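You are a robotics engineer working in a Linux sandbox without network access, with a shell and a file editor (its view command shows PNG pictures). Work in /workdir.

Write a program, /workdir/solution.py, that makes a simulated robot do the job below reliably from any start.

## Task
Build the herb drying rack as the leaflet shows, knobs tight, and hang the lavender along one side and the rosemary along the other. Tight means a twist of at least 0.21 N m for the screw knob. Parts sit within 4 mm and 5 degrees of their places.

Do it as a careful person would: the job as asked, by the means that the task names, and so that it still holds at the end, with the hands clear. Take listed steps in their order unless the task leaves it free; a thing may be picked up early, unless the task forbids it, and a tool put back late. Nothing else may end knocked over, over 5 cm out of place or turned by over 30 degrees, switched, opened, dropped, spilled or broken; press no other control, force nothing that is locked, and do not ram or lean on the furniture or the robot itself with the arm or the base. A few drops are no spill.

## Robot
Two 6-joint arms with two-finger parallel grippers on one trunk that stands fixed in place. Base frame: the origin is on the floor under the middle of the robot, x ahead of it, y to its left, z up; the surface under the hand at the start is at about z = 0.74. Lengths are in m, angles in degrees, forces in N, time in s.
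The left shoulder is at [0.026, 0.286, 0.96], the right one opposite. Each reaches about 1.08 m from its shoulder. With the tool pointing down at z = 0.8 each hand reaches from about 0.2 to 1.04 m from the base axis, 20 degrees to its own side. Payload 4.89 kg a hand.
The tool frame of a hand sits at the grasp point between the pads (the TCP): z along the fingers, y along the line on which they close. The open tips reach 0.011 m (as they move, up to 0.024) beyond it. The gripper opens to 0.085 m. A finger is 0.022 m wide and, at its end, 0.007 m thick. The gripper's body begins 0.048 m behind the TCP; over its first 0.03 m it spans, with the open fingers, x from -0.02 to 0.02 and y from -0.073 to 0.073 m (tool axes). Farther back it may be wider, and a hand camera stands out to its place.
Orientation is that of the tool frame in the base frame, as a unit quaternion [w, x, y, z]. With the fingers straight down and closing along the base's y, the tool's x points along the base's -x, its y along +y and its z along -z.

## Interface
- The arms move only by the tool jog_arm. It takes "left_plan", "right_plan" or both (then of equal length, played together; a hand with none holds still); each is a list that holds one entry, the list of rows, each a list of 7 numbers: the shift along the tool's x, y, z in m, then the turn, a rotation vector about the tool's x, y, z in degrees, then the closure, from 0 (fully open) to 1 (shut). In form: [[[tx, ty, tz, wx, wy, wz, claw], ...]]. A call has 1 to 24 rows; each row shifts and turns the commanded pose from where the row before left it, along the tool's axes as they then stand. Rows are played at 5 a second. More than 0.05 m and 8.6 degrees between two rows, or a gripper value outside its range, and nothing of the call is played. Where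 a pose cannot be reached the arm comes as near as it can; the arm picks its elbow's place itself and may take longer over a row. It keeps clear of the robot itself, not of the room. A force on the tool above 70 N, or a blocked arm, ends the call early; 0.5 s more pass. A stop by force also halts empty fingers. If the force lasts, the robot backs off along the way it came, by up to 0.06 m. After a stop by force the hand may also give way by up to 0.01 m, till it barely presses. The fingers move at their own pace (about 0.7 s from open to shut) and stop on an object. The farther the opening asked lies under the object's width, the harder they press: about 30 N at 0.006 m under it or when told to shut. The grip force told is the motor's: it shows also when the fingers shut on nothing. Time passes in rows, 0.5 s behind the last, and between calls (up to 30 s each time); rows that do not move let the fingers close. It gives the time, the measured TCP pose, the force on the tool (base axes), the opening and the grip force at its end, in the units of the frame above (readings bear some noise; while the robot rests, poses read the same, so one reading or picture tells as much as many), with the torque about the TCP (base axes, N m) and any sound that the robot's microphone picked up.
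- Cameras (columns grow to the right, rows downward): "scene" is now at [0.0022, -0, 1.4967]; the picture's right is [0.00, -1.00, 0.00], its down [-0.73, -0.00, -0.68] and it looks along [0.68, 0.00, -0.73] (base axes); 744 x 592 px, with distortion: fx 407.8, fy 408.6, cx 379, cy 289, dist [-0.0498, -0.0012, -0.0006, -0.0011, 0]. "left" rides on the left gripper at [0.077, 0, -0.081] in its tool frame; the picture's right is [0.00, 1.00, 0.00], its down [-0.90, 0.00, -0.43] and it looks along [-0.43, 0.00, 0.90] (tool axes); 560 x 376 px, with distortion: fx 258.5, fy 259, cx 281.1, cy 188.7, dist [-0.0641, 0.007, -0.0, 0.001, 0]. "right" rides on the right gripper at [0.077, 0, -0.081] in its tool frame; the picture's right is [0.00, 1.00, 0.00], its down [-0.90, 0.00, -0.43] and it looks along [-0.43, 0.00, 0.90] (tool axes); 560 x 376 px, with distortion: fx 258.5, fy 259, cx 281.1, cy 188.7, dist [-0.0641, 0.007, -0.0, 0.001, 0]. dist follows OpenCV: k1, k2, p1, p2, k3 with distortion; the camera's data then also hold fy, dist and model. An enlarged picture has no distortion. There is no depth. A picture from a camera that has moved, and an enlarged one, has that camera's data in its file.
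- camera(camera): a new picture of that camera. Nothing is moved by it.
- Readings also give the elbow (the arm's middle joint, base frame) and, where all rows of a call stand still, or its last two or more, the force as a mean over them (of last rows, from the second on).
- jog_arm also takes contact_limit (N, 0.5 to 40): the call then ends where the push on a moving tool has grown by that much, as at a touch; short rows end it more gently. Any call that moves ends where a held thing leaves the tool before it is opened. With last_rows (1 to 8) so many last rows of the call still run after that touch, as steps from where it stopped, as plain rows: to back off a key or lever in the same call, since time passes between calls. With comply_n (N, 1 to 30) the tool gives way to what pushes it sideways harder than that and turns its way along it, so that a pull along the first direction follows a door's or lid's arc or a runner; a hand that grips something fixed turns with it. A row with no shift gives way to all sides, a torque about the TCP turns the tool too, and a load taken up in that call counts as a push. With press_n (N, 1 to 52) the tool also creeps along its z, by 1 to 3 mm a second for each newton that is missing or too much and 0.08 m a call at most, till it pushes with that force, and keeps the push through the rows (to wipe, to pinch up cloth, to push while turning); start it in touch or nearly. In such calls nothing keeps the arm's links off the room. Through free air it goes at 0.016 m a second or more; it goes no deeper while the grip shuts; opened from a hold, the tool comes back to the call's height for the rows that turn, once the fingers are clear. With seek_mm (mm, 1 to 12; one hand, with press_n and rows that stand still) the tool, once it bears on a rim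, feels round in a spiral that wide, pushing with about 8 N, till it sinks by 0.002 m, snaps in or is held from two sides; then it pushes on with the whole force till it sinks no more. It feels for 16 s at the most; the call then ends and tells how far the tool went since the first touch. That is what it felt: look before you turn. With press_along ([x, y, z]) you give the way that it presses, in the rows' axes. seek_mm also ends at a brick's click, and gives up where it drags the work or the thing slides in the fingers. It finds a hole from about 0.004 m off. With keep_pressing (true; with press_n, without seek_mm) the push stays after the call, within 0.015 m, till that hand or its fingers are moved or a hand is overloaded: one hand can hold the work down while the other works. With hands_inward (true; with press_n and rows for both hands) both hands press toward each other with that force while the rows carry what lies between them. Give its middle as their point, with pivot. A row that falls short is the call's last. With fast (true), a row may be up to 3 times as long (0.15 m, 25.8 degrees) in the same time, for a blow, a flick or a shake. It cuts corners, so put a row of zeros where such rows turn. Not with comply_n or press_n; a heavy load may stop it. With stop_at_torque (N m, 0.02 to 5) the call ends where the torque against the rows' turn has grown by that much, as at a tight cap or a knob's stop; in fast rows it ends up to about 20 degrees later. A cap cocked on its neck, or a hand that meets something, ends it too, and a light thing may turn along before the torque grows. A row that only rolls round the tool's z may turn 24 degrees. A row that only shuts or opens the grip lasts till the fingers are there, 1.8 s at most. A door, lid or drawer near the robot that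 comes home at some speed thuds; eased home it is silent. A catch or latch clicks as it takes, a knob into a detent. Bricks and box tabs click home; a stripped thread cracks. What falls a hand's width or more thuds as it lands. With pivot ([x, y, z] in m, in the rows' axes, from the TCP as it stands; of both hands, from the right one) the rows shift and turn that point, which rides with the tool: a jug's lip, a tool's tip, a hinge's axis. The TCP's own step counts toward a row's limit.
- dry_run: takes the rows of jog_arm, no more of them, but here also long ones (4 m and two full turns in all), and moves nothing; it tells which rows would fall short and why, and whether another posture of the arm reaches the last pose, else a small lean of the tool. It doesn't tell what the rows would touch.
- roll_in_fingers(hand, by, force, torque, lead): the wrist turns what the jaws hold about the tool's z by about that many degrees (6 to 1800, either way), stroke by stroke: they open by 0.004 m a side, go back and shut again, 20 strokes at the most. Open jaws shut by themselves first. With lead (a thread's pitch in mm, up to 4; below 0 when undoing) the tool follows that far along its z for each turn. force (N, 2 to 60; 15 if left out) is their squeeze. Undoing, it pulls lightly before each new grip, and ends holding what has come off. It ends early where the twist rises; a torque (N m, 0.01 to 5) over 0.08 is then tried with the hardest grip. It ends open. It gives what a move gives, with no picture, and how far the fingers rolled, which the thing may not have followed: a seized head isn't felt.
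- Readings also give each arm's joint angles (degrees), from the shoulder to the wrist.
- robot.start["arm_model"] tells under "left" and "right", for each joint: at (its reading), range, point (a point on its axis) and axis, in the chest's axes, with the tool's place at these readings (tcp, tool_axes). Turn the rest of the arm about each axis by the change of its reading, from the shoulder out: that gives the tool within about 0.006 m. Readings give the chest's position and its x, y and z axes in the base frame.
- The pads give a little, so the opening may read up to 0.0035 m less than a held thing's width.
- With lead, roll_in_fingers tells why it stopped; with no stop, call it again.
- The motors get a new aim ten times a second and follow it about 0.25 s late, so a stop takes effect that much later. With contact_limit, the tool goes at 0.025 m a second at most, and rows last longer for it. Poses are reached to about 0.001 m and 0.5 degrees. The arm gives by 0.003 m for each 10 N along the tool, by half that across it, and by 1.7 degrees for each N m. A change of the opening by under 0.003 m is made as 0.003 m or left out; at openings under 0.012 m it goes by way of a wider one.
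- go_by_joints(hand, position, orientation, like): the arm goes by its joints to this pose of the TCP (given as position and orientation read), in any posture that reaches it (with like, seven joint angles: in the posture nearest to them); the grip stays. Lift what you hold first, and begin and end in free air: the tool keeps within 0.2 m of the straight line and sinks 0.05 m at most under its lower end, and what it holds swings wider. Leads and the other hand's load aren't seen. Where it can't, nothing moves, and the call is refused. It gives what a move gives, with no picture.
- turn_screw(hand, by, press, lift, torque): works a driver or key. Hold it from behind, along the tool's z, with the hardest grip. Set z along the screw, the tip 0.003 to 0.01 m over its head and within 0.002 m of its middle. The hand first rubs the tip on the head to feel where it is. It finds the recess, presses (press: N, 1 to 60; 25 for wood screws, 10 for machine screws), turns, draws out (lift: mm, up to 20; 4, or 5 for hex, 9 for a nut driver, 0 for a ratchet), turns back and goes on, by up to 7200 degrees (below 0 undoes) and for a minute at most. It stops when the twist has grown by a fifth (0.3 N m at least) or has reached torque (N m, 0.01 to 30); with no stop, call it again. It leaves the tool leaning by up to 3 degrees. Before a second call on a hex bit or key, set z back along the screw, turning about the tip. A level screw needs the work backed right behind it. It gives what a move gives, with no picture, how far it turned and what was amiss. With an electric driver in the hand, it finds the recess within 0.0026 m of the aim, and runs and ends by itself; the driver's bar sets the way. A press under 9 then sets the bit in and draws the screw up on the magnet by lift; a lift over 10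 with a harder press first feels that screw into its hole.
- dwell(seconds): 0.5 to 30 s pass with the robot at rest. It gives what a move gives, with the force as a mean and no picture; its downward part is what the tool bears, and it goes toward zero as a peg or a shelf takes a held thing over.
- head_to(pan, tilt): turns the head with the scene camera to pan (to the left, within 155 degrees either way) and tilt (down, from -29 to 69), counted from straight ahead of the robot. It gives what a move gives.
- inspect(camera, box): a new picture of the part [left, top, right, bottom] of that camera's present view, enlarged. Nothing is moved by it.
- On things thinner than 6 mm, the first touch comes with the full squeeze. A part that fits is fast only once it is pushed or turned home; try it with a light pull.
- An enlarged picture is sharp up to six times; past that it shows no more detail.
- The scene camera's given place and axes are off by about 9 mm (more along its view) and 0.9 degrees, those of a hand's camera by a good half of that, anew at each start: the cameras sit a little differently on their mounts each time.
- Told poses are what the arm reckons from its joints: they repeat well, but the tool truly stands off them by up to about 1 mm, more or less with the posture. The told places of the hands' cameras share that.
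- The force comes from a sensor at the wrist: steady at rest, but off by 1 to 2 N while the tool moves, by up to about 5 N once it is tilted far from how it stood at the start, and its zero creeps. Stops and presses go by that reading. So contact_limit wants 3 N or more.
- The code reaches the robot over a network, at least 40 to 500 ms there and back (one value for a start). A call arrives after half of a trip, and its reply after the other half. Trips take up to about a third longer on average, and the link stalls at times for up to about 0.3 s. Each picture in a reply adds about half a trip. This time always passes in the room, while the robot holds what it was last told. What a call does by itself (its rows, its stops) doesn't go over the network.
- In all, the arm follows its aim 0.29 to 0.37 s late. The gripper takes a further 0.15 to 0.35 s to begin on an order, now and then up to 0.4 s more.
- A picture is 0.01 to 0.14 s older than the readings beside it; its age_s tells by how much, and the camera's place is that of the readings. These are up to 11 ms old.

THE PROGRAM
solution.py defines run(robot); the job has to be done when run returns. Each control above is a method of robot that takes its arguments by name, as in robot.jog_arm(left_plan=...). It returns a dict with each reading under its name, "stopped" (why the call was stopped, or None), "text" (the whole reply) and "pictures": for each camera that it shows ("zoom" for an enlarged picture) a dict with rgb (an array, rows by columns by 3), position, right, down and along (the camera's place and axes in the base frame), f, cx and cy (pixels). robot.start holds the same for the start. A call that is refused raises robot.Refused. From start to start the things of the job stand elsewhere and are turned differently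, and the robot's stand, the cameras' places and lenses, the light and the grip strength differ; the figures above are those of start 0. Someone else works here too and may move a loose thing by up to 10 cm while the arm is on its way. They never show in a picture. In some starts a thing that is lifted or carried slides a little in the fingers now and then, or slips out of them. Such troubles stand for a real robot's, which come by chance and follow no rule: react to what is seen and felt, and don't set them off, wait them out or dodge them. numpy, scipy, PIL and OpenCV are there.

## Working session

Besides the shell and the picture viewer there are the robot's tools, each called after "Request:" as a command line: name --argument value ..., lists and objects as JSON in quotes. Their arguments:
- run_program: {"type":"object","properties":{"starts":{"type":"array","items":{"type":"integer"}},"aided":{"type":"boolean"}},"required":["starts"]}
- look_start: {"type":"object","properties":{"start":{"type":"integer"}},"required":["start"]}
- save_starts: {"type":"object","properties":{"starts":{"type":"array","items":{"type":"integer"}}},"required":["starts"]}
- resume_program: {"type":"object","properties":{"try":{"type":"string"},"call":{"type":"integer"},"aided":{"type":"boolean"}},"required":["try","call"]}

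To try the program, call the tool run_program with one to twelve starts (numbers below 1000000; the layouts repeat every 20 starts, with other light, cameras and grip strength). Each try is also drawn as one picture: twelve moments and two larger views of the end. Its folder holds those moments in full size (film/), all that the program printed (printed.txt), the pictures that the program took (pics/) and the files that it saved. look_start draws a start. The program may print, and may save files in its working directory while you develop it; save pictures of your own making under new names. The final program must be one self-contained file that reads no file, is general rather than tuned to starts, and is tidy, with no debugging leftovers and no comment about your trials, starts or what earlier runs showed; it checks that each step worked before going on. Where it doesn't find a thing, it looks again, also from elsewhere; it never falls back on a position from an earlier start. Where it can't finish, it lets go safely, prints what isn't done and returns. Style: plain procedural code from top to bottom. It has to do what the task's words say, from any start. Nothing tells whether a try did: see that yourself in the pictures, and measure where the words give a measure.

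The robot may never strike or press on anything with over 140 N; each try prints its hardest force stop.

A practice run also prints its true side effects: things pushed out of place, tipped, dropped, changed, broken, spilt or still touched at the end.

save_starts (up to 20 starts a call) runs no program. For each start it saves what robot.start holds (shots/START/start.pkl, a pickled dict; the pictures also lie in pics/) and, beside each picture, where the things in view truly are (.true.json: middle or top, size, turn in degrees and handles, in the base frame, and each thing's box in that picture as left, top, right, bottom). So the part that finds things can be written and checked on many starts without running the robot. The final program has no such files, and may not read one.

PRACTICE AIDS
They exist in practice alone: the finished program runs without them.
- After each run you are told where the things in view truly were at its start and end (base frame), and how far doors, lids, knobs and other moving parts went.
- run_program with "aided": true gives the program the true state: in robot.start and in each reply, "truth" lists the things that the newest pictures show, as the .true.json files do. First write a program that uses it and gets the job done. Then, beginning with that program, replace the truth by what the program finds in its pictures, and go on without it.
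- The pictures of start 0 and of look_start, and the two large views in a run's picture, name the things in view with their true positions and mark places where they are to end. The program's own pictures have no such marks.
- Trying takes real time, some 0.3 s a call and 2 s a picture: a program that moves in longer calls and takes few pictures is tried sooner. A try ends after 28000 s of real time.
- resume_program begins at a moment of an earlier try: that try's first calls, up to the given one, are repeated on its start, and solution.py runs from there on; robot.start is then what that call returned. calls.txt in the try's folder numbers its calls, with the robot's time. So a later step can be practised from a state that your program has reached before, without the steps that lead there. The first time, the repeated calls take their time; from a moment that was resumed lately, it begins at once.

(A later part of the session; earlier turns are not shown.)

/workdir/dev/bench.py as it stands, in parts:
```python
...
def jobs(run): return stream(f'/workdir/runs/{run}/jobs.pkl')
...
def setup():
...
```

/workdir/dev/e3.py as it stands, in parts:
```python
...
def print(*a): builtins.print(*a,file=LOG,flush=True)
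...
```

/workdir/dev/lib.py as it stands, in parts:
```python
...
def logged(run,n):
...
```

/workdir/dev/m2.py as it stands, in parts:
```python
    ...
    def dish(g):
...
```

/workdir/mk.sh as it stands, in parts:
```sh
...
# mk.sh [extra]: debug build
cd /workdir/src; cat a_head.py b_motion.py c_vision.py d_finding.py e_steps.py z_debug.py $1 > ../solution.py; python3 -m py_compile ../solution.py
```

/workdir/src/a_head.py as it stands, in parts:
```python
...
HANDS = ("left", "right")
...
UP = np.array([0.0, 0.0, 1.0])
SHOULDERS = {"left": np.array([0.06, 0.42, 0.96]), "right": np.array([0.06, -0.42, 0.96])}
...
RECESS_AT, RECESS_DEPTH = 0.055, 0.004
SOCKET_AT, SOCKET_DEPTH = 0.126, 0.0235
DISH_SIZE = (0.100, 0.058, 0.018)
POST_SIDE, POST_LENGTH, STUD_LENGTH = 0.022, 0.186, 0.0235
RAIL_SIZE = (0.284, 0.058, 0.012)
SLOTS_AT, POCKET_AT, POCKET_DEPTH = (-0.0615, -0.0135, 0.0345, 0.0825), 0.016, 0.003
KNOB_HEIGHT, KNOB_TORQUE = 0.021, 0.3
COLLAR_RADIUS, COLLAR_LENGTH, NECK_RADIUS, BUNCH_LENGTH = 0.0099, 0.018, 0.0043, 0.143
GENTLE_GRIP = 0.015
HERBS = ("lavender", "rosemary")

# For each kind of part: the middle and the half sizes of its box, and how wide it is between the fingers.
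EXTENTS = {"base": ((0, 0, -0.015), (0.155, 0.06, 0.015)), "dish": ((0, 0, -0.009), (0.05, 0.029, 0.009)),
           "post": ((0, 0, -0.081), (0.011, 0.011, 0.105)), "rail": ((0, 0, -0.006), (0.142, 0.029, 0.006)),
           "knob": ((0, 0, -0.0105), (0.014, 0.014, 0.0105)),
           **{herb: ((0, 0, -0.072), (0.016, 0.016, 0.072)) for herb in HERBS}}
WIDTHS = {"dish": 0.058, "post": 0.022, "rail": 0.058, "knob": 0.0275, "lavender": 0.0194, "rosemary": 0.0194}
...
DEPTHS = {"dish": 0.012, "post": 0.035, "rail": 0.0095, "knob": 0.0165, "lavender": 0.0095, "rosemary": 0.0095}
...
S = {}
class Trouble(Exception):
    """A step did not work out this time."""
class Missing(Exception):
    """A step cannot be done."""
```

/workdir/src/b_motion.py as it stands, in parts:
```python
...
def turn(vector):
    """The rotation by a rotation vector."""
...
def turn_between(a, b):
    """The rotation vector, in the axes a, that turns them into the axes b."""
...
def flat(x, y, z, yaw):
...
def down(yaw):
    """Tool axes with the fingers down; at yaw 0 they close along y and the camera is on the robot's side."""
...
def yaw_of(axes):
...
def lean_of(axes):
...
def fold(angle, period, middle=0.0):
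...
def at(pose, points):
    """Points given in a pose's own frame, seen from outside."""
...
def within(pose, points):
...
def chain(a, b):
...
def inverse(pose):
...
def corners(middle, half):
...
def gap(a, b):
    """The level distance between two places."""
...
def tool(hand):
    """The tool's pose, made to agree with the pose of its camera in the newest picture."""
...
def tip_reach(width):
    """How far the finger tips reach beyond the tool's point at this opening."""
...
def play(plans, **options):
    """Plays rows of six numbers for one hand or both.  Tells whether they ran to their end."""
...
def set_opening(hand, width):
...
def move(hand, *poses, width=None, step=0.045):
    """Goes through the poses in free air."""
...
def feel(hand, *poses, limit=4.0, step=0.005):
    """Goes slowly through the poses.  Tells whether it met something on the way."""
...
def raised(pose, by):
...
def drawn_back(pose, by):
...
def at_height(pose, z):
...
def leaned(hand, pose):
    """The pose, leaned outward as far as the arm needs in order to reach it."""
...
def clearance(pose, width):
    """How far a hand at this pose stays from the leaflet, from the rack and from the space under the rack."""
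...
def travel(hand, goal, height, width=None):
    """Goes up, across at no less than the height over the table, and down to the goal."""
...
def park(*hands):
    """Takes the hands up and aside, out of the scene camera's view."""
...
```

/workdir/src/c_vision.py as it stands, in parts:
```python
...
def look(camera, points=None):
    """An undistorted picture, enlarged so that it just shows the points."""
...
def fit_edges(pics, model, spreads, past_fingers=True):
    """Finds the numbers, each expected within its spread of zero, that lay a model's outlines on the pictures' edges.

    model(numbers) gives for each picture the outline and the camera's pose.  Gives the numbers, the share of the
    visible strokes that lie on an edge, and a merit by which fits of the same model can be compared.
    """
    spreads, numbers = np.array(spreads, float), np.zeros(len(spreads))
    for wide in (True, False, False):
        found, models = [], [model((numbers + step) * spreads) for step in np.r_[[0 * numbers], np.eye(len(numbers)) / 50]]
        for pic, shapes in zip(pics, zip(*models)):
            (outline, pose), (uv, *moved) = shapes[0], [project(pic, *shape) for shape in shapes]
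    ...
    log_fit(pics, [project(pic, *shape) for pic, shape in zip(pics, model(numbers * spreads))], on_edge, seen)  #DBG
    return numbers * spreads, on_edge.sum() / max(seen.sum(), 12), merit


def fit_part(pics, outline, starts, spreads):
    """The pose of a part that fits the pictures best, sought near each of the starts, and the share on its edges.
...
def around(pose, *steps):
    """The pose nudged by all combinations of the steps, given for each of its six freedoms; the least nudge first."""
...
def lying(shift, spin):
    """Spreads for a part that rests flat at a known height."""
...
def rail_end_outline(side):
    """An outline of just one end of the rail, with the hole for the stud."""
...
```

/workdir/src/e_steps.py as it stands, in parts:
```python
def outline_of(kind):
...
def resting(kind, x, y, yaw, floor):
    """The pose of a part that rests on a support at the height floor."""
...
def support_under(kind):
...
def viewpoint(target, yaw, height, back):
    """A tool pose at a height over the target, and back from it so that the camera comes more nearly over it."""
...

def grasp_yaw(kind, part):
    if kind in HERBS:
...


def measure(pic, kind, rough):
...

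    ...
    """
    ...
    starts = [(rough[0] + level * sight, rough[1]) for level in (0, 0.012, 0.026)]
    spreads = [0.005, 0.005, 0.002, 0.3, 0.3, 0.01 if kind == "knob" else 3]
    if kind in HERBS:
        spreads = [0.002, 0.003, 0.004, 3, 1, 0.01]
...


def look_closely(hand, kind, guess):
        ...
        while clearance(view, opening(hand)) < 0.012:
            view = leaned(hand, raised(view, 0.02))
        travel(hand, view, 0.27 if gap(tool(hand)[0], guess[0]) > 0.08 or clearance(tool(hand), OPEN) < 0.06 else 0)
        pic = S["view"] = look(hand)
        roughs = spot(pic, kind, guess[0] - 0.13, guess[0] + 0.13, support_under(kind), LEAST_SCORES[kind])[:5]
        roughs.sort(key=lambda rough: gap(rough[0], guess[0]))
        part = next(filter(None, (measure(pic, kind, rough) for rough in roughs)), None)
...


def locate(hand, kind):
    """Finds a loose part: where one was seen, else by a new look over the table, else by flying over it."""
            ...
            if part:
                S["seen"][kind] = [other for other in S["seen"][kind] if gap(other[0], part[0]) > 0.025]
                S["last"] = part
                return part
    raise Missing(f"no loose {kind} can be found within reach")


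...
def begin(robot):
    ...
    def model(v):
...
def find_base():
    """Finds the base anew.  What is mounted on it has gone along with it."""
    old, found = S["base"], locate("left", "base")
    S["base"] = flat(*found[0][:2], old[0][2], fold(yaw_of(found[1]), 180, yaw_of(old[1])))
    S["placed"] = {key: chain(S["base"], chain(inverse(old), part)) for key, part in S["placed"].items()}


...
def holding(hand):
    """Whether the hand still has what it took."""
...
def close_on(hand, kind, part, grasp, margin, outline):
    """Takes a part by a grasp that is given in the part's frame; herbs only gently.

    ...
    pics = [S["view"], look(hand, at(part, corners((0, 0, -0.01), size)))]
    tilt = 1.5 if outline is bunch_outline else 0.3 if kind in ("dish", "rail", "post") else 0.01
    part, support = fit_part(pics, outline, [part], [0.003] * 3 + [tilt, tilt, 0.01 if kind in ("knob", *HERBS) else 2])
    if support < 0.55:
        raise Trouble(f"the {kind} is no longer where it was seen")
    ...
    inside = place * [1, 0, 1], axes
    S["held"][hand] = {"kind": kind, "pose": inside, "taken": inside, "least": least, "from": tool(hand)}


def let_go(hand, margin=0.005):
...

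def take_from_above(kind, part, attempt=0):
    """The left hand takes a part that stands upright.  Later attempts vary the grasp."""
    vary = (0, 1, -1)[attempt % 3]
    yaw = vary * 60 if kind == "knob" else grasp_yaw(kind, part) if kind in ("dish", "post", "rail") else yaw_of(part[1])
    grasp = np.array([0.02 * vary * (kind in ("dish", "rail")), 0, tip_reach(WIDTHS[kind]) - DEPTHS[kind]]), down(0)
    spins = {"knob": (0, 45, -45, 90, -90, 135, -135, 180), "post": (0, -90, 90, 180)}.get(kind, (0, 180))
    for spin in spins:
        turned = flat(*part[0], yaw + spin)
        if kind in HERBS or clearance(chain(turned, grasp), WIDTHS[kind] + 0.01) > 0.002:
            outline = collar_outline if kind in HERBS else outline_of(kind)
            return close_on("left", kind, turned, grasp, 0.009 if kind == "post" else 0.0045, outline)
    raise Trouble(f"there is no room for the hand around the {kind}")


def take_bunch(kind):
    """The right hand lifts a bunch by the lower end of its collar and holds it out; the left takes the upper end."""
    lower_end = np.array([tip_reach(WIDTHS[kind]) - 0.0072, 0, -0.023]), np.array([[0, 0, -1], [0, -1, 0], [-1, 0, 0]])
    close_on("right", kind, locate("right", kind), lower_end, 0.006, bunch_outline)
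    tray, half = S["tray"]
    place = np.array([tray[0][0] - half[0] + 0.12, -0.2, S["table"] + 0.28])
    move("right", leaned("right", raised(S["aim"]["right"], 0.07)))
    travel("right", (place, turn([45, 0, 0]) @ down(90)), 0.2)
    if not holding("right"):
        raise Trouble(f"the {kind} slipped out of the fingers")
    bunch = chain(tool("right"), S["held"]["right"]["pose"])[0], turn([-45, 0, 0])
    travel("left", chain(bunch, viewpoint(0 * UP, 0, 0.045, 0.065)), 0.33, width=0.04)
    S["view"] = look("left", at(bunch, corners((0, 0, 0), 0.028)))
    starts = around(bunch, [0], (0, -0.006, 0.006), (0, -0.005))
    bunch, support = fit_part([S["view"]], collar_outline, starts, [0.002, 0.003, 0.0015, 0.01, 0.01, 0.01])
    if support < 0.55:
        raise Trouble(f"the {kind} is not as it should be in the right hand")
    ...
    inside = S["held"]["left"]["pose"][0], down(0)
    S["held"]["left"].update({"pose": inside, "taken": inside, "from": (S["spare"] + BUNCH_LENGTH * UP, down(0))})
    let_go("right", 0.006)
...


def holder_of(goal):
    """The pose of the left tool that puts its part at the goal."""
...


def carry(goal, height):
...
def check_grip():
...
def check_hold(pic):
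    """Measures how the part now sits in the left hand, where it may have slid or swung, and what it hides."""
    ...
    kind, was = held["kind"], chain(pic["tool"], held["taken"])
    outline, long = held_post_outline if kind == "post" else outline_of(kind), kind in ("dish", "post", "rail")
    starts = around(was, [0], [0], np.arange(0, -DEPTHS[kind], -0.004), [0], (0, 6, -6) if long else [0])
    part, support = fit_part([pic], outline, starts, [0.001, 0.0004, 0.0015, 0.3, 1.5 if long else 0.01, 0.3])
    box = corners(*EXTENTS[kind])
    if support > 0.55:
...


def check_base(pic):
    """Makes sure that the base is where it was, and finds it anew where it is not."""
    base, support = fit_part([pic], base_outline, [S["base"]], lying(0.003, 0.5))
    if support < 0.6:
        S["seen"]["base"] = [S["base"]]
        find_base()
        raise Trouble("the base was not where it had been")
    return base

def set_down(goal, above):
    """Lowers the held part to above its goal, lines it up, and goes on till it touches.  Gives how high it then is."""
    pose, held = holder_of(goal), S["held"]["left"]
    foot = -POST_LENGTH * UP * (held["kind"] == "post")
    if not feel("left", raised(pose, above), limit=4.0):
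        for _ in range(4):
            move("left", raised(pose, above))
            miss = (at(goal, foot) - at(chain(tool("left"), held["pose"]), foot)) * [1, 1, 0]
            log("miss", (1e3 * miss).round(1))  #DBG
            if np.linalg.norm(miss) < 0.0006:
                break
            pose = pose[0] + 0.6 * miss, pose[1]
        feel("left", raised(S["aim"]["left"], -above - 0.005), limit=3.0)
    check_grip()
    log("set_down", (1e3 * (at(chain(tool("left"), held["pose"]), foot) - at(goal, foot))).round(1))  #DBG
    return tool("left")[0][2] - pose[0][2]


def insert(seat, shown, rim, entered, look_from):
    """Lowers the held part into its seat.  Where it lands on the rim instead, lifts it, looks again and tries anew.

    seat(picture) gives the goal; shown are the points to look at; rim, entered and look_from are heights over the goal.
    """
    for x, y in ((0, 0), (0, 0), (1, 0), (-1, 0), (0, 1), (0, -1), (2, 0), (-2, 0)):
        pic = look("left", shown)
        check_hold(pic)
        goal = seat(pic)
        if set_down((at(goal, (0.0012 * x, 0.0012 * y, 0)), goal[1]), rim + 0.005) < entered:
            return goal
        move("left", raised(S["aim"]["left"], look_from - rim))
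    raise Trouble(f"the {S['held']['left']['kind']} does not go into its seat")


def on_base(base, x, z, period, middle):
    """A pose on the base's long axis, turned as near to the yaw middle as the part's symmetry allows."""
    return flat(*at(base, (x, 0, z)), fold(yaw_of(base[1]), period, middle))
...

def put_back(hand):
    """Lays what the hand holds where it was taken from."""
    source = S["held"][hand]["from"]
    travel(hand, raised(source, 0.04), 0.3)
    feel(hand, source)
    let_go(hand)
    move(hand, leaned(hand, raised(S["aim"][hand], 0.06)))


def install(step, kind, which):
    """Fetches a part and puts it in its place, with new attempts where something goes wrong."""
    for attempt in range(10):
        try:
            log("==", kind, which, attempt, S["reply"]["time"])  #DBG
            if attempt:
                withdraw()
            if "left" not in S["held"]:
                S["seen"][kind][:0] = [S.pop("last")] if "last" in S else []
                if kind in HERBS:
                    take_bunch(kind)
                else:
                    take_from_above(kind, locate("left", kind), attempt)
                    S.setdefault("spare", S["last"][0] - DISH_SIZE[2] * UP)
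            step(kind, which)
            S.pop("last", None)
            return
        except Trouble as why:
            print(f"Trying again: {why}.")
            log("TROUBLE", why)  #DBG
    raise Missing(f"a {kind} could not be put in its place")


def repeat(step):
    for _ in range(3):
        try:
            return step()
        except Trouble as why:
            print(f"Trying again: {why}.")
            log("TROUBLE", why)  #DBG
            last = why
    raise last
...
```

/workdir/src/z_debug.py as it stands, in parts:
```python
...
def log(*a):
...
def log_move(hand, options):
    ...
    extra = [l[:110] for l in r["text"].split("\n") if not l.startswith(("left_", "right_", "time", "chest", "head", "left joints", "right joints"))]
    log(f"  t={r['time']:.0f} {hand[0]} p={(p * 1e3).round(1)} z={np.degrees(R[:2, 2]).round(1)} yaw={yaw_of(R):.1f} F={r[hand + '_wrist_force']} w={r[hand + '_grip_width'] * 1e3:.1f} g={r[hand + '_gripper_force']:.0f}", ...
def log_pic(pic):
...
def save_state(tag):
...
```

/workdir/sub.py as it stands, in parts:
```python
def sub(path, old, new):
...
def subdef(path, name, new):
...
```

```bash
cd /workdir; cp -r src /tmp/src_014; python3 - <<'E'
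from sub import *
# ---- vision
sub('c_vision.py','''    model(numbers) gives for each picture the outline and the camera's pose.  Gives the numbers, the share of the
    visible strokes that lie on an edge, and a merit by which fits of the same model can be compared.
''','''    model(numbers) gives for each picture the outline and the camera's pose.  Gives the numbers, their support (the
    share of the visible strokes that lie on an edge, in the worst picture), and a merit by which fits are compared.
''')
sub('c_vision.py','''    return numbers * spreads, on_edge.sum() / max(seen.sum(), 12), merit
''','''    shares = np.split(on_edge, np.cumsum([len(entry[3]) for entry in found])[:-1])
    return numbers * spreads, min(hit.sum() / max(entry[3].sum(), 12) for hit, entry in zip(shares, found)), merit
''')
# ---- steps
e='e_steps.py'
sub(e,'''    spreads = [0.005, 0.005, 0.002, 0.3, 0.3, 0.01 if kind == "knob" else 3]
''','''    tilt = 1.5 if kind in ("dish", "rail") else 0.3
    spreads = [0.005, 0.005, 0.002, tilt, tilt, 0.01 if kind == "knob" else 3]
''')
sub(e,'''                S["seen"][kind] = [other for other in S["seen"][kind] if gap(other[0], part[0]) > 0.025]
                S["last"] = part
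                return part
''','''                S["seen"][kind] = [part] + [other for other in S["seen"][kind] if gap(other[0], part[0]) > 0.025]
                return part
''')
sub(e,'''    part, support = fit_part(pics, outline, [part], [0.003] * 3 + [tilt, tilt, 0.01 if kind in ("knob", *HERBS) else 2])
''','''    spreads = [0.003, 0.003, 0.001 if outline is collar_outline else 0.003, tilt, tilt, 2 if kind in LONG else 0.01]
    part, support = fit_part(pics, outline, [part], spreads)
''')
sub(e,'''0.3 if kind in ("dish", "rail", "post") else 0.01''','''0.3 if kind in LONG else 0.01''')
sub(e,'''"least": least, "from": tool(hand)}''','''"least": least, "from": part}
    S["seen"][kind] = [other for other in S["seen"][kind] if gap(other[0], part[0]) > 0.025]''')
sub(e,'''    yaw = vary * 60 if kind == "knob" else grasp_yaw(kind, part) if kind in ("dish", "post", "rail") else yaw_of(part[1])''',
'''    yaw = vary * 60 if kind == "knob" else grasp_yaw(kind, part) if kind in LONG else yaw_of(part[1])''')
sub(e,'''    starts = around(bunch, [0], (0, -0.006, 0.006), (0, -0.005))
    bunch, support = fit_part([S["view"]], collar_outline, starts, [0.002, 0.003, 0.0015, 0.01, 0.01, 0.01])
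''','''    starts = around(bunch, [0], (0, -0.006, 0.006), [-0.0015])
    bunch, support = fit_part([S["view"]], collar_outline, starts, [0.002, 0.003, 0.0005, 0.01, 0.01, 0.01])
''')
sub(e,'''"from": (S["spare"] + BUNCH_LENGTH * UP, down(0))})''','''"from": flat(*S["spare"] + BUNCH_LENGTH * UP, 0)})''')
subdef(e,'holder_of','''def holder_of(goal, hand="left"):
    """The pose of the tool that puts its part at the goal."""
    return chain(goal, inverse(S["held"][hand]["pose"]))


def held_part(hand="left"):
    return chain(tool(hand), S["held"][hand]["pose"])
''')
sub(e,'''    outline, long = held_post_outline if kind == "post" else outline_of(kind), kind in ("dish", "post", "rail")
    starts = around(was, [0], [0], np.arange(0, -DEPTHS[kind], -0.004), [0], (0, 6, -6) if long else [0])
    part, support = fit_part([pic], outline, starts, [0.001, 0.0004, 0.0015, 0.3, 1.5 if long else 0.01, 0.3])
''','''    outline = held_post_outline if kind == "post" else outline_of(kind)
    swings, shift, swing = ((0, 6, -6), 0.001, 1.5) if kind in LONG else ([0], 0.0005, 0.01)
    starts = around(was, [0], [0], np.arange(0, -DEPTHS[kind], -0.004), [0], swings)
    part, support = fit_part([pic], outline, starts, [shift, 0.0004, 0.0015, 0.3, swing, 0.3])
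''')
subdef(e,'check_base','''def check_base(pic):
    """The base's pose, measured past the held part."""
    base, support = fit_part([pic], base_outline, [S["base"]], lying(0.003, 0.5))
    if support < 0.6:
        raise Trouble("the base is not where it was")
    return base
''')
subdef(e,'set_down','''def set_down(goal, above):
    """Lowers the held part to above its goal, lines it up, and goes on till it touches.  Gives how high it then is."""
    pose, foot = holder_of(goal), -POST_LENGTH * UP * (S["held"]["left"]["kind"] == "post")
    if not feel("left", raised(pose, above)):
        for _ in range(4):
            move("left", raised(pose, above))
            miss = (at(goal, foot) - at(held_part(), foot)) * [1, 1, 0]
            log("miss", (1e3 * miss).round(1))  #DBG
            if np.linalg.norm(miss) < 0.0006:
                break
            pose = pose[0] + 0.6 * miss, pose[1]
        feel("left", raised(S["aim"]["left"], -above + 1.5 * NOT_BORNE), limit=3.0)
    check_grip()
    log("set_down", (1e3 * (at(held_part(), foot) - at(goal, foot))).round(1))  #DBG
    return tool("left")[0][2] - pose[0][2]
''')
subdef(e,'insert','''def insert(seat, shown, rim, entered, look_from):
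    """Lowers the held part into its seat.  Where it lands on the rim instead, lifts it, looks again and tries anew.

    seat(picture) gives the goal; shown are the points to look at; rim, entered and look_from are heights over the goal.
    """
    kind = S["held"]["left"]["kind"]
    for x, y in ((0, 0), (0, 0), (1, 0), (-1, 0), (0, 1), (0, -1)):
        whole = at(chain(tool("left"), S["held"]["left"]["taken"]), 1.1 * corners(*EXTENTS[kind]))
        pic = look("left", None if shown is None else np.r_[shown, whole])
        check_hold(pic)
        goal = seat(pic)
        height = set_down((at(goal, (0.0012 * x, 0.0012 * y, 0)), goal[1]), rim + 0.005)
        if NOT_BORNE < height < entered:
            return goal
        move("left", raised(S["aim"]["left"], look_from - height))
    raise Trouble(f"the {kind} does not go into its seat")
''')
s=open('src/e_steps.py').read()
i=s.index('def on_base(base, x, z, period, middle):')
s=s[:i]+'''def put_back(hand):
    """Lays what the hand holds where it was taken from; a post is stood on the free part of the tray."""
    held = S["held"][hand]
    place = flat(*S["spare"] + POST_LENGTH * UP, 0) if held["kind"] == "post" else held["from"]
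    source = holder_of(place, hand)
    travel(hand, raised(source, 0.03), 0.41)
    feel(hand, raised(source, -0.003))
    let_go(hand)
    move(hand, leaned(hand, raised(S["aim"][hand], 0.06)))
    S["seen"][held["kind"]].insert(0, place)


# ---------------------------------------------------------------------------------------------------------- the steps
# For each kind of part, one function puts it in its place, and one looks at that place from above.  The latter gives
# the pose at which the part is seen, the support of that fit, and the pose that it should have.

def recess(base, side):
    return flat(*at(base, (side * RECESS_AT, 0, DISH_SIZE[2] - RECESS_DEPTH)), fold(yaw_of(base[1]), 180, -30))


def set_dish(side):
    carry(raised(recess(S["base"], side), 0.035), 0.26)
    insert(lambda pic: recess(check_base(pic), side), None, RECESS_DEPTH, 0.0027, 0.035)
    let_go("left")


def inspect_dish(side):
    goal = recess(S["base"], side)
    S["view"] = look_from_above(viewpoint(goal[0], yaw_of(goal[1]), 0.1, 0.02), 0.26)
    return *fit_part([S["view"]], dish_outline, [goal], [0.003, 0.003, 0.002, 2, 2, 2]), goal


def socket(base, side):
    return flat(*at(base, (side * SOCKET_AT, 0, POST_LENGTH - SOCKET_DEPTH)), fold(yaw_of(base[1]), 90))


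def set_post(side):
    start, goal = S["aim"]["left"], socket(S["base"], side)
    others = [pose for (kind, _), pose in S["placed"].items() if kind == "post"] or S["seen"]["post"][:1]
    in_the_way = any(gap(place, other[0]) < 0.05 for place in np.linspace(start[0], goal[0], 30) for other in others)
    move("left", leaned("left", raised(start, 0.04)))
    carry(raised(goal, SOCKET_DEPTH + 0.018), 0.41 if in_the_way else 0.27)
    insert(lambda pic: socket(check_base(pic), side), at(goal, corners((0, 0, -0.06), (0.02, 0.02, 0.125))),
           SOCKET_DEPTH - 0.0007, 0.012, SOCKET_DEPTH + 0.018)
    let_go("left", 0.009)


def inspect_post(side):
    goal = socket(S["base"], side)
    S["view"] = look_from_above(viewpoint(goal[0], yaw_of(goal[1]), 0.07, 0.02), 0.26,
                                at(goal, corners((0, 0, -0.03), (0.02, 0.02, 0.06))))
    return *fit_part([S["view"]], post_outline, [goal], [0.003, 0.003, 0.001, 0.5, 0.5, 2]), goal


def on_studs():
    tips = [at(S["placed"]["post", side], STUD_LENGTH * UP) for side in (-1, 1)]
    yaw = fold(np.degrees(np.arctan2(*(tips[1] - tips[0])[1::-1])), 180, -30)
    return flat(*np.mean(tips, 0) + (RAIL_SIZE[2] - STUD_LENGTH) * UP, yaw)


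def set_rail(_):
    carry(raised(on_studs(), 0.045), 0.29)
    insert(lambda pic: on_studs(), None, STUD_LENGTH, 0.007, 0.045)
    let_go("left")


def inspect_rail(_):
    goal = S["placed"].get(("rail", 0)) or on_studs()
    S["view"] = look_from_above(viewpoint(goal[0], fold(yaw_of(goal[1]) + 90, 180), 0.1, 0.0), 0.29)
    starts = around(goal, [0], (0, -0.006, 0.006))
    return *fit_part([S["view"]], rail_outline, starts, [0.003, 0.003, 0.002, 1, 1, 2]), goal


def on_rail(side):
    return flat(*at(S["placed"]["rail", 0], (side * SOCKET_AT, 0, KNOB_HEIGHT)), 0)


def set_knob(side):
    def on_stud(pic):
        rail, support = fit_part([pic], rail_end_outline(side), [S["placed"]["rail", 0]], lying(0.003, 1))
        if support < 0.4:
            raise Trouble("the rail is not where it was")
        post = flat(*at(rail, (side * SOCKET_AT, 0, -RAIL_SIZE[2])), 0)
        stud, support = fit_part([pic], stud_outline, [post], [0.0007, 0.0007, 0.0001, 0.01, 0.01, 0.01])
        return raised(stud if support > 0.6 else post, RAIL_SIZE[2] + KNOB_HEIGHT)

    goal = on_rail(side)
    if np.linalg.norm(held_part()[0] - goal[0]) > 0.009:
        carry(raised(goal, 0.04), 0.29)
        insert(on_stud, at(goal, corners((0, 0, 0.005), (0.03, 0.035, 0.04))), STUD_LENGTH - RAIL_SIZE[2] + 0.0005,
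               0.009, 0.04)
    if not tighten():
        raise Trouble("the knob did not get tight")


def tighten():
    """Rolls the knob in the left hand till it is tight, then rises and unwinds the wrist.  Tells whether it is."""
    S["held"].pop("left")
    wound = S["reply"]["left_joint angles"][-1]
    for _ in range(5):
        S["reply"] = S["robot"].roll_in_fingers(hand="left", by=1800, lead=1.0, torque=KNOB_TORQUE)
        log_move("left", "roll")  #DBG
        if S["reply"]["stopped"]:
            break
    tight = "torque asked" in (S["reply"]["stopped"] or "")
    S["aim"]["left"] = tool("left")
    set_opening("left", 0.045)
    unwind = (S["reply"]["left_joint angles"][-1] - wound) / 15
    play({"left": [[0, 0, -0.015, 0, 0, 0]] * 2 + [[0, 0, 0, 0, 0, unwind]] * 15 + [[0.0] * 6]})
    return tight


def inspect_knob(side):
    """Also measures the rail anew, which has play till the knobs are tight."""
    rail, support, _ = inspect_rail(0)
    if support > 0.5:
        S["placed"]["rail", 0] = rail
    log("rail on base", (1e3 * within(S["base"], rail[0])).round(1), round(fold(yaw_of(rail[1]) - yaw_of(S["base"][1]), 180), 2))  #DBG
    goal = on_rail(side)
    S["view"] = look_from_above(viewpoint(goal[0], 0, 0.04, 0.0), 0.26, at(goal, corners((0, 0, 0), 0.025)))
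    starts = around(goal, [0], [0], (0, 0.005, 0.01))
    return *fit_part([S["view"]], knob_outline, starts, [0.0015, 0.0015, 0.002, 0.01, 0.01, 0.01]), goal


def pocket(rail, which):
    side, slot = which
    place = at(rail, (side * slot, side * POCKET_AT, COLLAR_LENGTH - POCKET_DEPTH))
    return flat(*place, fold(yaw_of(rail[1]) + 90, 180))


def hang(which):
    """Brings the bunch's neck into the slot from the side and lowers the collar into the pocket."""
    def look_at_slot():
        pic = look("left", at(held_part(), corners((0, 0, -0.01), (0.04, 0.05, 0.015))))
        check_hold(pic)
        seen, support = fit_part([pic], rail_outline, [rail], lying(0.0015, 0.2))
        return pocket(seen if support > 0.45 else rail, which)

    def beside(distance):
        return goal[0] + distance * which[0] * rail[1][:, 1] + 0.0095 * UP, goal[1]

    rail = S["placed"]["rail", 0]
    goal, blocked = pocket(rail, which), False
    if np.linalg.norm(held_part()[0] - goal[0]) < 0.015:
        move("left", holder_of(at_height(held_part(), beside(0)[0][2])))
    else:
        carry(beside(0.04), 0.395 if gap(tool("left")[0], goal[0]) > 0.05 else 0)
        goal = look_at_slot()
        move("left", holder_of(beside(0.026)))
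        blocked = feel("left", holder_of(beside(0)), limit=3.0)
    check_grip()
    if blocked or set_down(look_at_slot(), 0.007) < NOT_BORNE:
        move("left", holder_of(beside(0.04)))
        raise Trouble("the bunch does not go into its slot")
    let_go("left", 0.004)


def inspect_bunch(which):
    goal = pocket(S["placed"]["rail", 0], which)
    set_opening("left", 0.04)
    pics = [look_from_above(viewpoint(goal[0], yaw_of(goal[1]), 0.05, back), 0.26,
                            at(goal, corners((0, 0, -0.005), (0.025, 0.025, 0.01)))) for back in (0.0, 0.06)]
    S["view"] = pics[-1]
    starts = around(goal, (0, -0.006, 0.006, -0.012, 0.012))
    return *fit_part(pics, collar_outline, starts, [0.002, 0.002, 0.002, 1, 1, 0.01]), goal


# For each kind: the two functions, and how far off its place and how much tilted the part may be seen.
STEPS = {"dish": (set_dish, inspect_dish, 0.003, 2.0), "post": (set_post, inspect_post, 0.006, 2.5),
         "rail": (set_rail, inspect_rail, 0.005, 2.0), "knob": (set_knob, inspect_knob, 0.004, 3.0),
         **{herb: (hang, inspect_bunch, 0.0028, 8.0) for herb in HERBS}}


# ------------------------------------------------------------------------------------------------------------- the job

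def withdraw():
    """After something went wrong: notes where a part was lost, and has the right hand lay back what it holds."""
    for hand in HANDS:
        S["aim"][hand] = tool(hand)
        if hand in S["held"] and not holding(hand):
            kind, lost = S["held"][hand]["kind"], held_part(hand)
            S["seen"][kind].insert(0, resting(kind, *lost[0][:2], yaw_of(lost[1]) + 180, support_under(kind)))
            let_go(hand)
    if "right" in S["held"]:
        if "left" not in S["held"] and np.linalg.norm(tool("left")[0] - tool("right")[0]) < 0.2:
            move("left", drawn_back(S["aim"]["left"], 0.1))
        put_back("right")


def fetch(kind, attempt):
    if kind in HERBS:
        return take_bunch(kind)
    part = locate("left", kind)
    take_from_above(kind, part, attempt)
    S.setdefault("spare", np.r_[part[0][:2], support_under(kind)])


def install(kind, which):
    """Fetches a part, puts it in its place and looks at it there, with new attempts where something goes wrong."""
    put, inspect, far, tilted = STEPS[kind]
    looks = failures = 0
    for attempt in range(12):
        try:
            log("==", kind, which, attempt, S["reply"]["time"])  #DBG
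            withdraw()
            if "left" in S["held"] and failures > 1:
                put_back("left")
                find_base()
            if "left" not in S["held"] and looks:
                part, support, _ = inspect(which)
                looks = looks - 1 if support > 0.5 else 0
                if support > 0.5:
                    take_from_above(kind, part)
                failures = 0
            if "left" not in S["held"]:
                fetch(kind, attempt)
            looks, failures = 2, failures + 1
            put(which)
            part, support, goal = inspect(which)
            log("confirm", kind, which, (1e3 * within(goal, part[0])).round(1), turn_between(goal[1], part[1]).round(1), round(support, 2))  #DBG
            if support > 0.5 and np.linalg.norm(part[0] - goal[0]) < far and lean_of(part[1]) < tilted:
                S["placed"][kind, which] = part
                return
            S["seen"][kind].insert(0, resting(kind, *goal[0][:2], yaw_of(goal[1]), support_under(kind)))
            raise Trouble(f"the {kind} does not sit in its place")
        except Trouble as why:
            print(f"Trying again: {why}.")
            log("TROUBLE", why)  #DBG
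    raise Missing(f"a {kind} could not be put in its place")


def repeat(step):
    for _ in range(3):
        try:
            return step()
        except Trouble as why:
            print(f"Trying again: {why}.")
            log("TROUBLE", why)  #DBG
    raise Missing("the base could not be measured and brought within reach")


def build():
    repeat(get_ready)
    for _ in range(3):
        repeat(bring_base_near)
    save_state("ready")  #DBG
    ends = sorted((-1, 1), key=lambda side: -gap(at(S["base"], (side * SOCKET_AT, 0, 0)), SHOULDERS["left"]))
    for kind in ("dish", "post"):
        for side in ends:
            install(kind, side)
        save_state(kind)  #DBG
    install("rail", 0)
    save_state("rail")  #DBG
    for side in (-1, 1):
        install("knob", side)
    save_state("knobs")  #DBG
    hang_herbs()


def hang_herbs():
    rail = S["placed"]["rail", 0]
    far = max((-1, 1), key=lambda side: gap(at(rail, (0, side * 0.05, 0)), SHOULDERS["left"]))
    for kind, side in zip(HERBS, (far, -far)):
        for slot in SLOTS_AT:
            install(kind, (side, slot))


def finish():
    """Puts down what the hands still hold and takes them away."""
    for _ in range(3):
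        try:
            withdraw()
            if "left" in S["held"]:
                put_back("left")
            return park(*HANDS)
        except (Trouble, S["robot"].Refused) as why:
            print(f"Trying again: {why}.")


def run(robot):
    begin(robot)
    try:
        build()
        print("The rack is built and the herbs are hung.")
    except (Trouble, Missing, robot.Refused) as why:
        log("FAILED", why)  #DBG
        print(f"Not finished: {why}.")
    finish()
'''
open('src/e_steps.py','w').write(s)
sub(e,'''def grasp_yaw(kind, part):''','''def look_from_above(view, height, points=None):
    """A picture by the left hand from this view.  From afar the hand comes at the height over the table."""
    near = gap(tool("left")[0], view[0]) < 0.07
    travel("left", view, min(height, view[0][2] - S["table"]) if near else max(height, 0.27))
    return look("left", points)


def grasp_yaw(kind, part):''')
sub(e,'''    old, found = S["base"], locate("left", "base")
''','''    S["seen"]["base"].append(S["base"])
    old, found = S["base"], locate("left", "base")
''')
sub(e,'''    bunch = chain(tool("right"), S["held"]["right"]["pose"])[0], turn([-45, 0, 0])''','''    bunch = held_part("right")[0], turn([-45, 0, 0])''')
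sub('a_head.py','''HERBS = ("lavender", "rosemary")
''','''HERBS, LONG = ("lavender", "rosemary"), ("dish", "post", "rail")
# A part that gets this far under its place without a touch has nothing beneath it.
NOT_BORNE = -0.006
''')
E
./mk.sh; python3 dev/names.py; grep -n '"last"' src/*.py
```

```text
unused ['hang', 'inspect_bunch', 'os', 'run', 'time']
long [258, 426, 982, 1470, 1471, 1492, 1496, 1501, 1502]
```

```bash
cd /workdir; python3 - <<'E'
from sub import *
e='e_steps.py'
sub(e,'''    S["seen"][kind] = [other for other in S["seen"][kind] if gap(other[0], part[0]) > 0.025]


def let_go''','''    S["seen"][kind] = [other for other in S["seen"][kind] if np.linalg.norm(other[0] - part[0]) > 0.025]


def let_go''')
subdef(e,'take_from_above','''def take_from_above(kind, part, attempt=0):
    """The left hand takes a part that stands upright.  Later attempts vary the grasp."""
    vary = (0, 1, -1)[attempt % 3]
    yaw = vary * 60 if kind == "knob" else grasp_yaw(kind, part) if kind in LONG else yaw_of(part[1])
    grasp = np.array([0.02 * vary * (kind in ("dish", "rail")), 0, tip_reach(WIDTHS[kind]) - DEPTHS[kind]]), down(0)
    spins = {"knob": (0, 45, -45, 90, -90, 135, -135, 180), "post": (0, -90, 90, 180)}.get(kind, (0, 180))
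    choices = [flat(*part[0], yaw + spin) for spin in (spins[:1] if kind in HERBS else spins)]
    rooms = [min(clearance(chain(choice, grasp), WIDTHS[kind] + 0.01), 0.002) for choice in choices]
    if max(rooms) < -0.004 and kind not in HERBS:
        raise Trouble(f"there is no room for the hand around the {kind}")
    outline = collar_outline if kind in HERBS else outline_of(kind)
    close_on("left", kind, choices[np.argmax(rooms)], grasp, 0.009 if kind == "post" else 0.0045, outline)


def shift_dish(dish, way):
    """Pushes a dish a little sideways from inside, to make room for the fingers beside it."""
    inside = chain(flat(*dish[0], grasp_yaw("dish", dish)), ((tip_reach(0.02) - 0.009) * UP, down(0)))
    travel("left", raised(inside, 0.02), 0.06, width=0.02)
    if not feel("left", inside):
        feel("left", (at(inside, (0, 0.025 * way, 0)), inside[1]), limit=5.0)
    move("left", raised(tool("left"), 0.03))
''')
sub(e,'''    part = locate("left", kind)
    take_from_above(kind, part, attempt)
''','''    part = locate("left", kind)
    if kind == "dish" and attempt in (3, 5, 7):
        shift_dish(part, 1 if attempt == 3 else -1)
        part = locate("left", kind)
    take_from_above(kind, part, attempt)
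''')
sub(e,'''    """Lays what the hand holds where it was taken from; a post is stood on the free part of the tray."""
    held = S["held"][hand]
    place = flat(*S["spare"] + POST_LENGTH * UP, 0) if held["kind"] == "post" else held["from"]
    source = holder_of(place, hand)
    travel(hand, raised(source, 0.03), 0.41)
''','''    """Puts what the hand holds where it was taken from, or else where the first dish was."""
    held, place = S["held"][hand], S["held"][hand]["from"]
    if hand == "left" and held["kind"] in ("post", *HERBS):
        place = flat(*S["spare"] + UP * (POST_LENGTH if held["kind"] == "post" else BUNCH_LENGTH), 0)
    source = holder_of(place, hand)
    travel(hand, raised(source, 0.03), 0.41 if hand == "left" else 0.28)
''')
sub(e,'''    S["held"]["left"].update({"pose": inside, "taken": inside, "from": flat(*S["spare"] + BUNCH_LENGTH * UP, 0)})''','''    S["held"]["left"].update(pose=inside, taken=inside)''')
sub(e,'''            view = leaned(hand, raised(view, 0.02))
''','''            view = leaned(hand, raised(view, 0.02))
        for other in HANDS:
            if other != hand and gap(tool(other)[0], view[0]) < 0.2:
                park(other)
''')
sub('z_debug.py','''F={r[hand + '_wrist_force']} w=''','''F={r[hand + '_wrist_force']} T={np.round(r[hand + '_wrist_torque'], 2)} w=''')
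E
./mk.sh; python3 dev/names.py; cd dev; cat > t19.py <<'E'
"""replay all plain jobs with the current fitter"""
from bench import *
import collections
G=setup(); globals().update({k:v for k,v in G.items() if not k.startswith('__')})
np.set_printoptions(suppress=True,linewidth=200)
T=collections.defaultdict(list)
for r in ('014_start41','014_start46','014_start47','014_start49','014_start43'):
    for j in jobs(r):
        if j['true'] is None or list(j['spreads'][:3])==[0.001,0.0004,0.0015] or any(j['held']): continue
        pics=[logged(r,n) for n in j['pics']]
        for p,q in zip(pics,j['poses']): p['pose']=q
        S['placed']=j['placed']; sp=list(j['spreads']); st=j['starts']
        if j['name']=='collar_outline' and len(st)==6:
            st=around(st[0],[0],(0,-0.006,0.006),[-0.0015]); sp[2]=0.0005
        elif j['name']=='collar_outline' and sp[:3]==[0.003]*3: st=[last]; sp[2]=0.001
        part,sup=fit_part(pics,G[j['name']],st,sp); last=part
        e=1e3*(at(part,EXTENTS[j['kind']][0])-j['true']['centre'])
        T[(j['name'],len(j['pics']),len(j['starts']),tuple(np.round(np.array(j['spreads'][:3])*1e3,1)))].append((r,j['pics'],sup,e))
for k in sorted(T):
    v=T[k]; e=np.array([x[3] for x in v]); s=np.array([x[2] for x in v]); m=np.median(e,0)
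    print(k[0],k[1],k[2],[float(x) for x in k[3]],'n',len(v),'med',m.round(1),'mad',(1.48*np.median(np.abs(e-m),0)).round(1),'sup',np.percentile(s,[0,10,50]).round(2))
    bad=[(x[0][-2:],x[1],round(float(x[2]),2),x[3].round(0).tolist()) for x in v if np.abs(x[3]-m).max()>3.5]
    if bad: print('     bad',len(bad),bad[:5])
E
python3 t19.py
```

```text
unused ['hang', 'inspect_bunch', 'os', 'run', 'time']
long [258, 426, 985, 1486, 1487, 1508, 1512, 1517, 1518]
base_outline 1 3 [3.0, 3.0, 2.0] n 10 med [-0.1 -0.2 -1.3] mad [0.8 3.  0.5] sup [0.91 0.91 0.97]
base_outline 1 3 [5.0, 5.0, 2.0] n 9 med [-0.5 -0.1 -1.3] mad [0.3 0.8 0.4] sup [0.9  0.93 0.98]
bunch_outline 1 3 [2.0, 3.0, 4.0] n 38 med [-3.6 -0.  -3. ] mad [0.6 0.3 1. ] sup [0.76 0.79 0.84]
bunch_outline 2 1 [3.0, 3.0, 3.0] n 32 med [-2.8  0.1 -2.4] mad [0.4 0.2 1. ] sup [0.65 0.66 0.69]
collar_outline 1 6 [2.0, 3.0, 1.5] n 32 med [-0.1 -3.1 -3. ] mad [1.  0.5 0.9] sup [0.64 0.68 0.82]
collar_outline 2 1 [3.0, 2.0, 2.0] n 26 med [ 0.1 -0.5 -4.8] mad [1.5 0.7 0.6] sup [0.71 0.77 0.92]
collar_outline 2 1 [3.0, 3.0, 3.0] n 32 med [ 0.1 -3.7 -3.8] mad [0.7 0.8 1. ] sup [0.61 0.75 0.81]
     bad 1 [('47', [108, 109], 0.79, [-4.0, -3.0, -5.0])]
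dish_outline 1 1 [2.0, 2.0, 2.0] n 8 med [-0.  -0.2 -1.2] mad [0.8 1.1 1.4] sup [1. 1. 1.]
dish_outline 1 3 [5.0, 5.0, 2.0] n 21 med [ 0.6 -0.2 -0.6] mad [0.4 0.6 0.3] sup [1. 1. 1.]
dish_outline 2 1 [3.0, 3.0, 3.0] n 18 med [ 0.7 -0.1 -0.5] mad [0.5 0.4 0.3] sup [0.12 1.   1.  ]
     bad 1 [('43', [7, 8], 0.12, [-20.0, 23.0, -1.0])]
knob_outline 1 3 [5.0, 5.0, 2.0] n 10 med [ 0.5 -0.5 -1.2] mad [0.6 1.4 0.5] sup [0.84 0.88 0.9 ]
knob_outline 2 1 [2.0, 2.0, 3.0] n 8 med [ 0.3 -0.3 -1.6] mad [1.4 0.9 0.9] sup [0.62 0.69 0.85]
knob_outline 2 1 [3.0, 3.0, 3.0] n 8 med [ 0.3 -0.4 -0.7] mad [0.8 1.2 0.3] sup [0.48 0.68 0.88]
post_outline 1 1 [3.0, 3.0, 1.0] n 8 med [ 0.6 -0.  -0.4] mad [1.  1.  0.6] sup [0.84 0.87 0.89]
post_outline 1 6 [5.0, 5.0, 2.0] n 11 med [ 0.3  0.1 -0.4] mad [0.7 0.3 1.1] sup [0.8  0.83 0.87]
post_outline 2 1 [3.0, 3.0, 3.0] n 9 med [ 0.7 -0.5 -0.4] mad [0.6 0.6 0.4] sup [0.77 0.78 0.81]
rail_outline 1 3 [3.0, 3.0, 2.0] n 12 med [ 0.2 -0.3 -0.9] mad [0.8 0.4 0.5] sup [0.82 0.83 0.9 ]
rail_outline 1 3 [5.0, 5.0, 2.0] n 5 med [ 0.9 -0.4 -0.9] mad [0.6 1.1 0.8] sup [0.94 0.95 0.98]
rail_outline 2 1 [3.0, 3.0, 3.0] n 4 med [ 0.3 -0.6 -1.2] mad [1.2 0.6 0.9] sup [0.92 0.92 0.94]
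```

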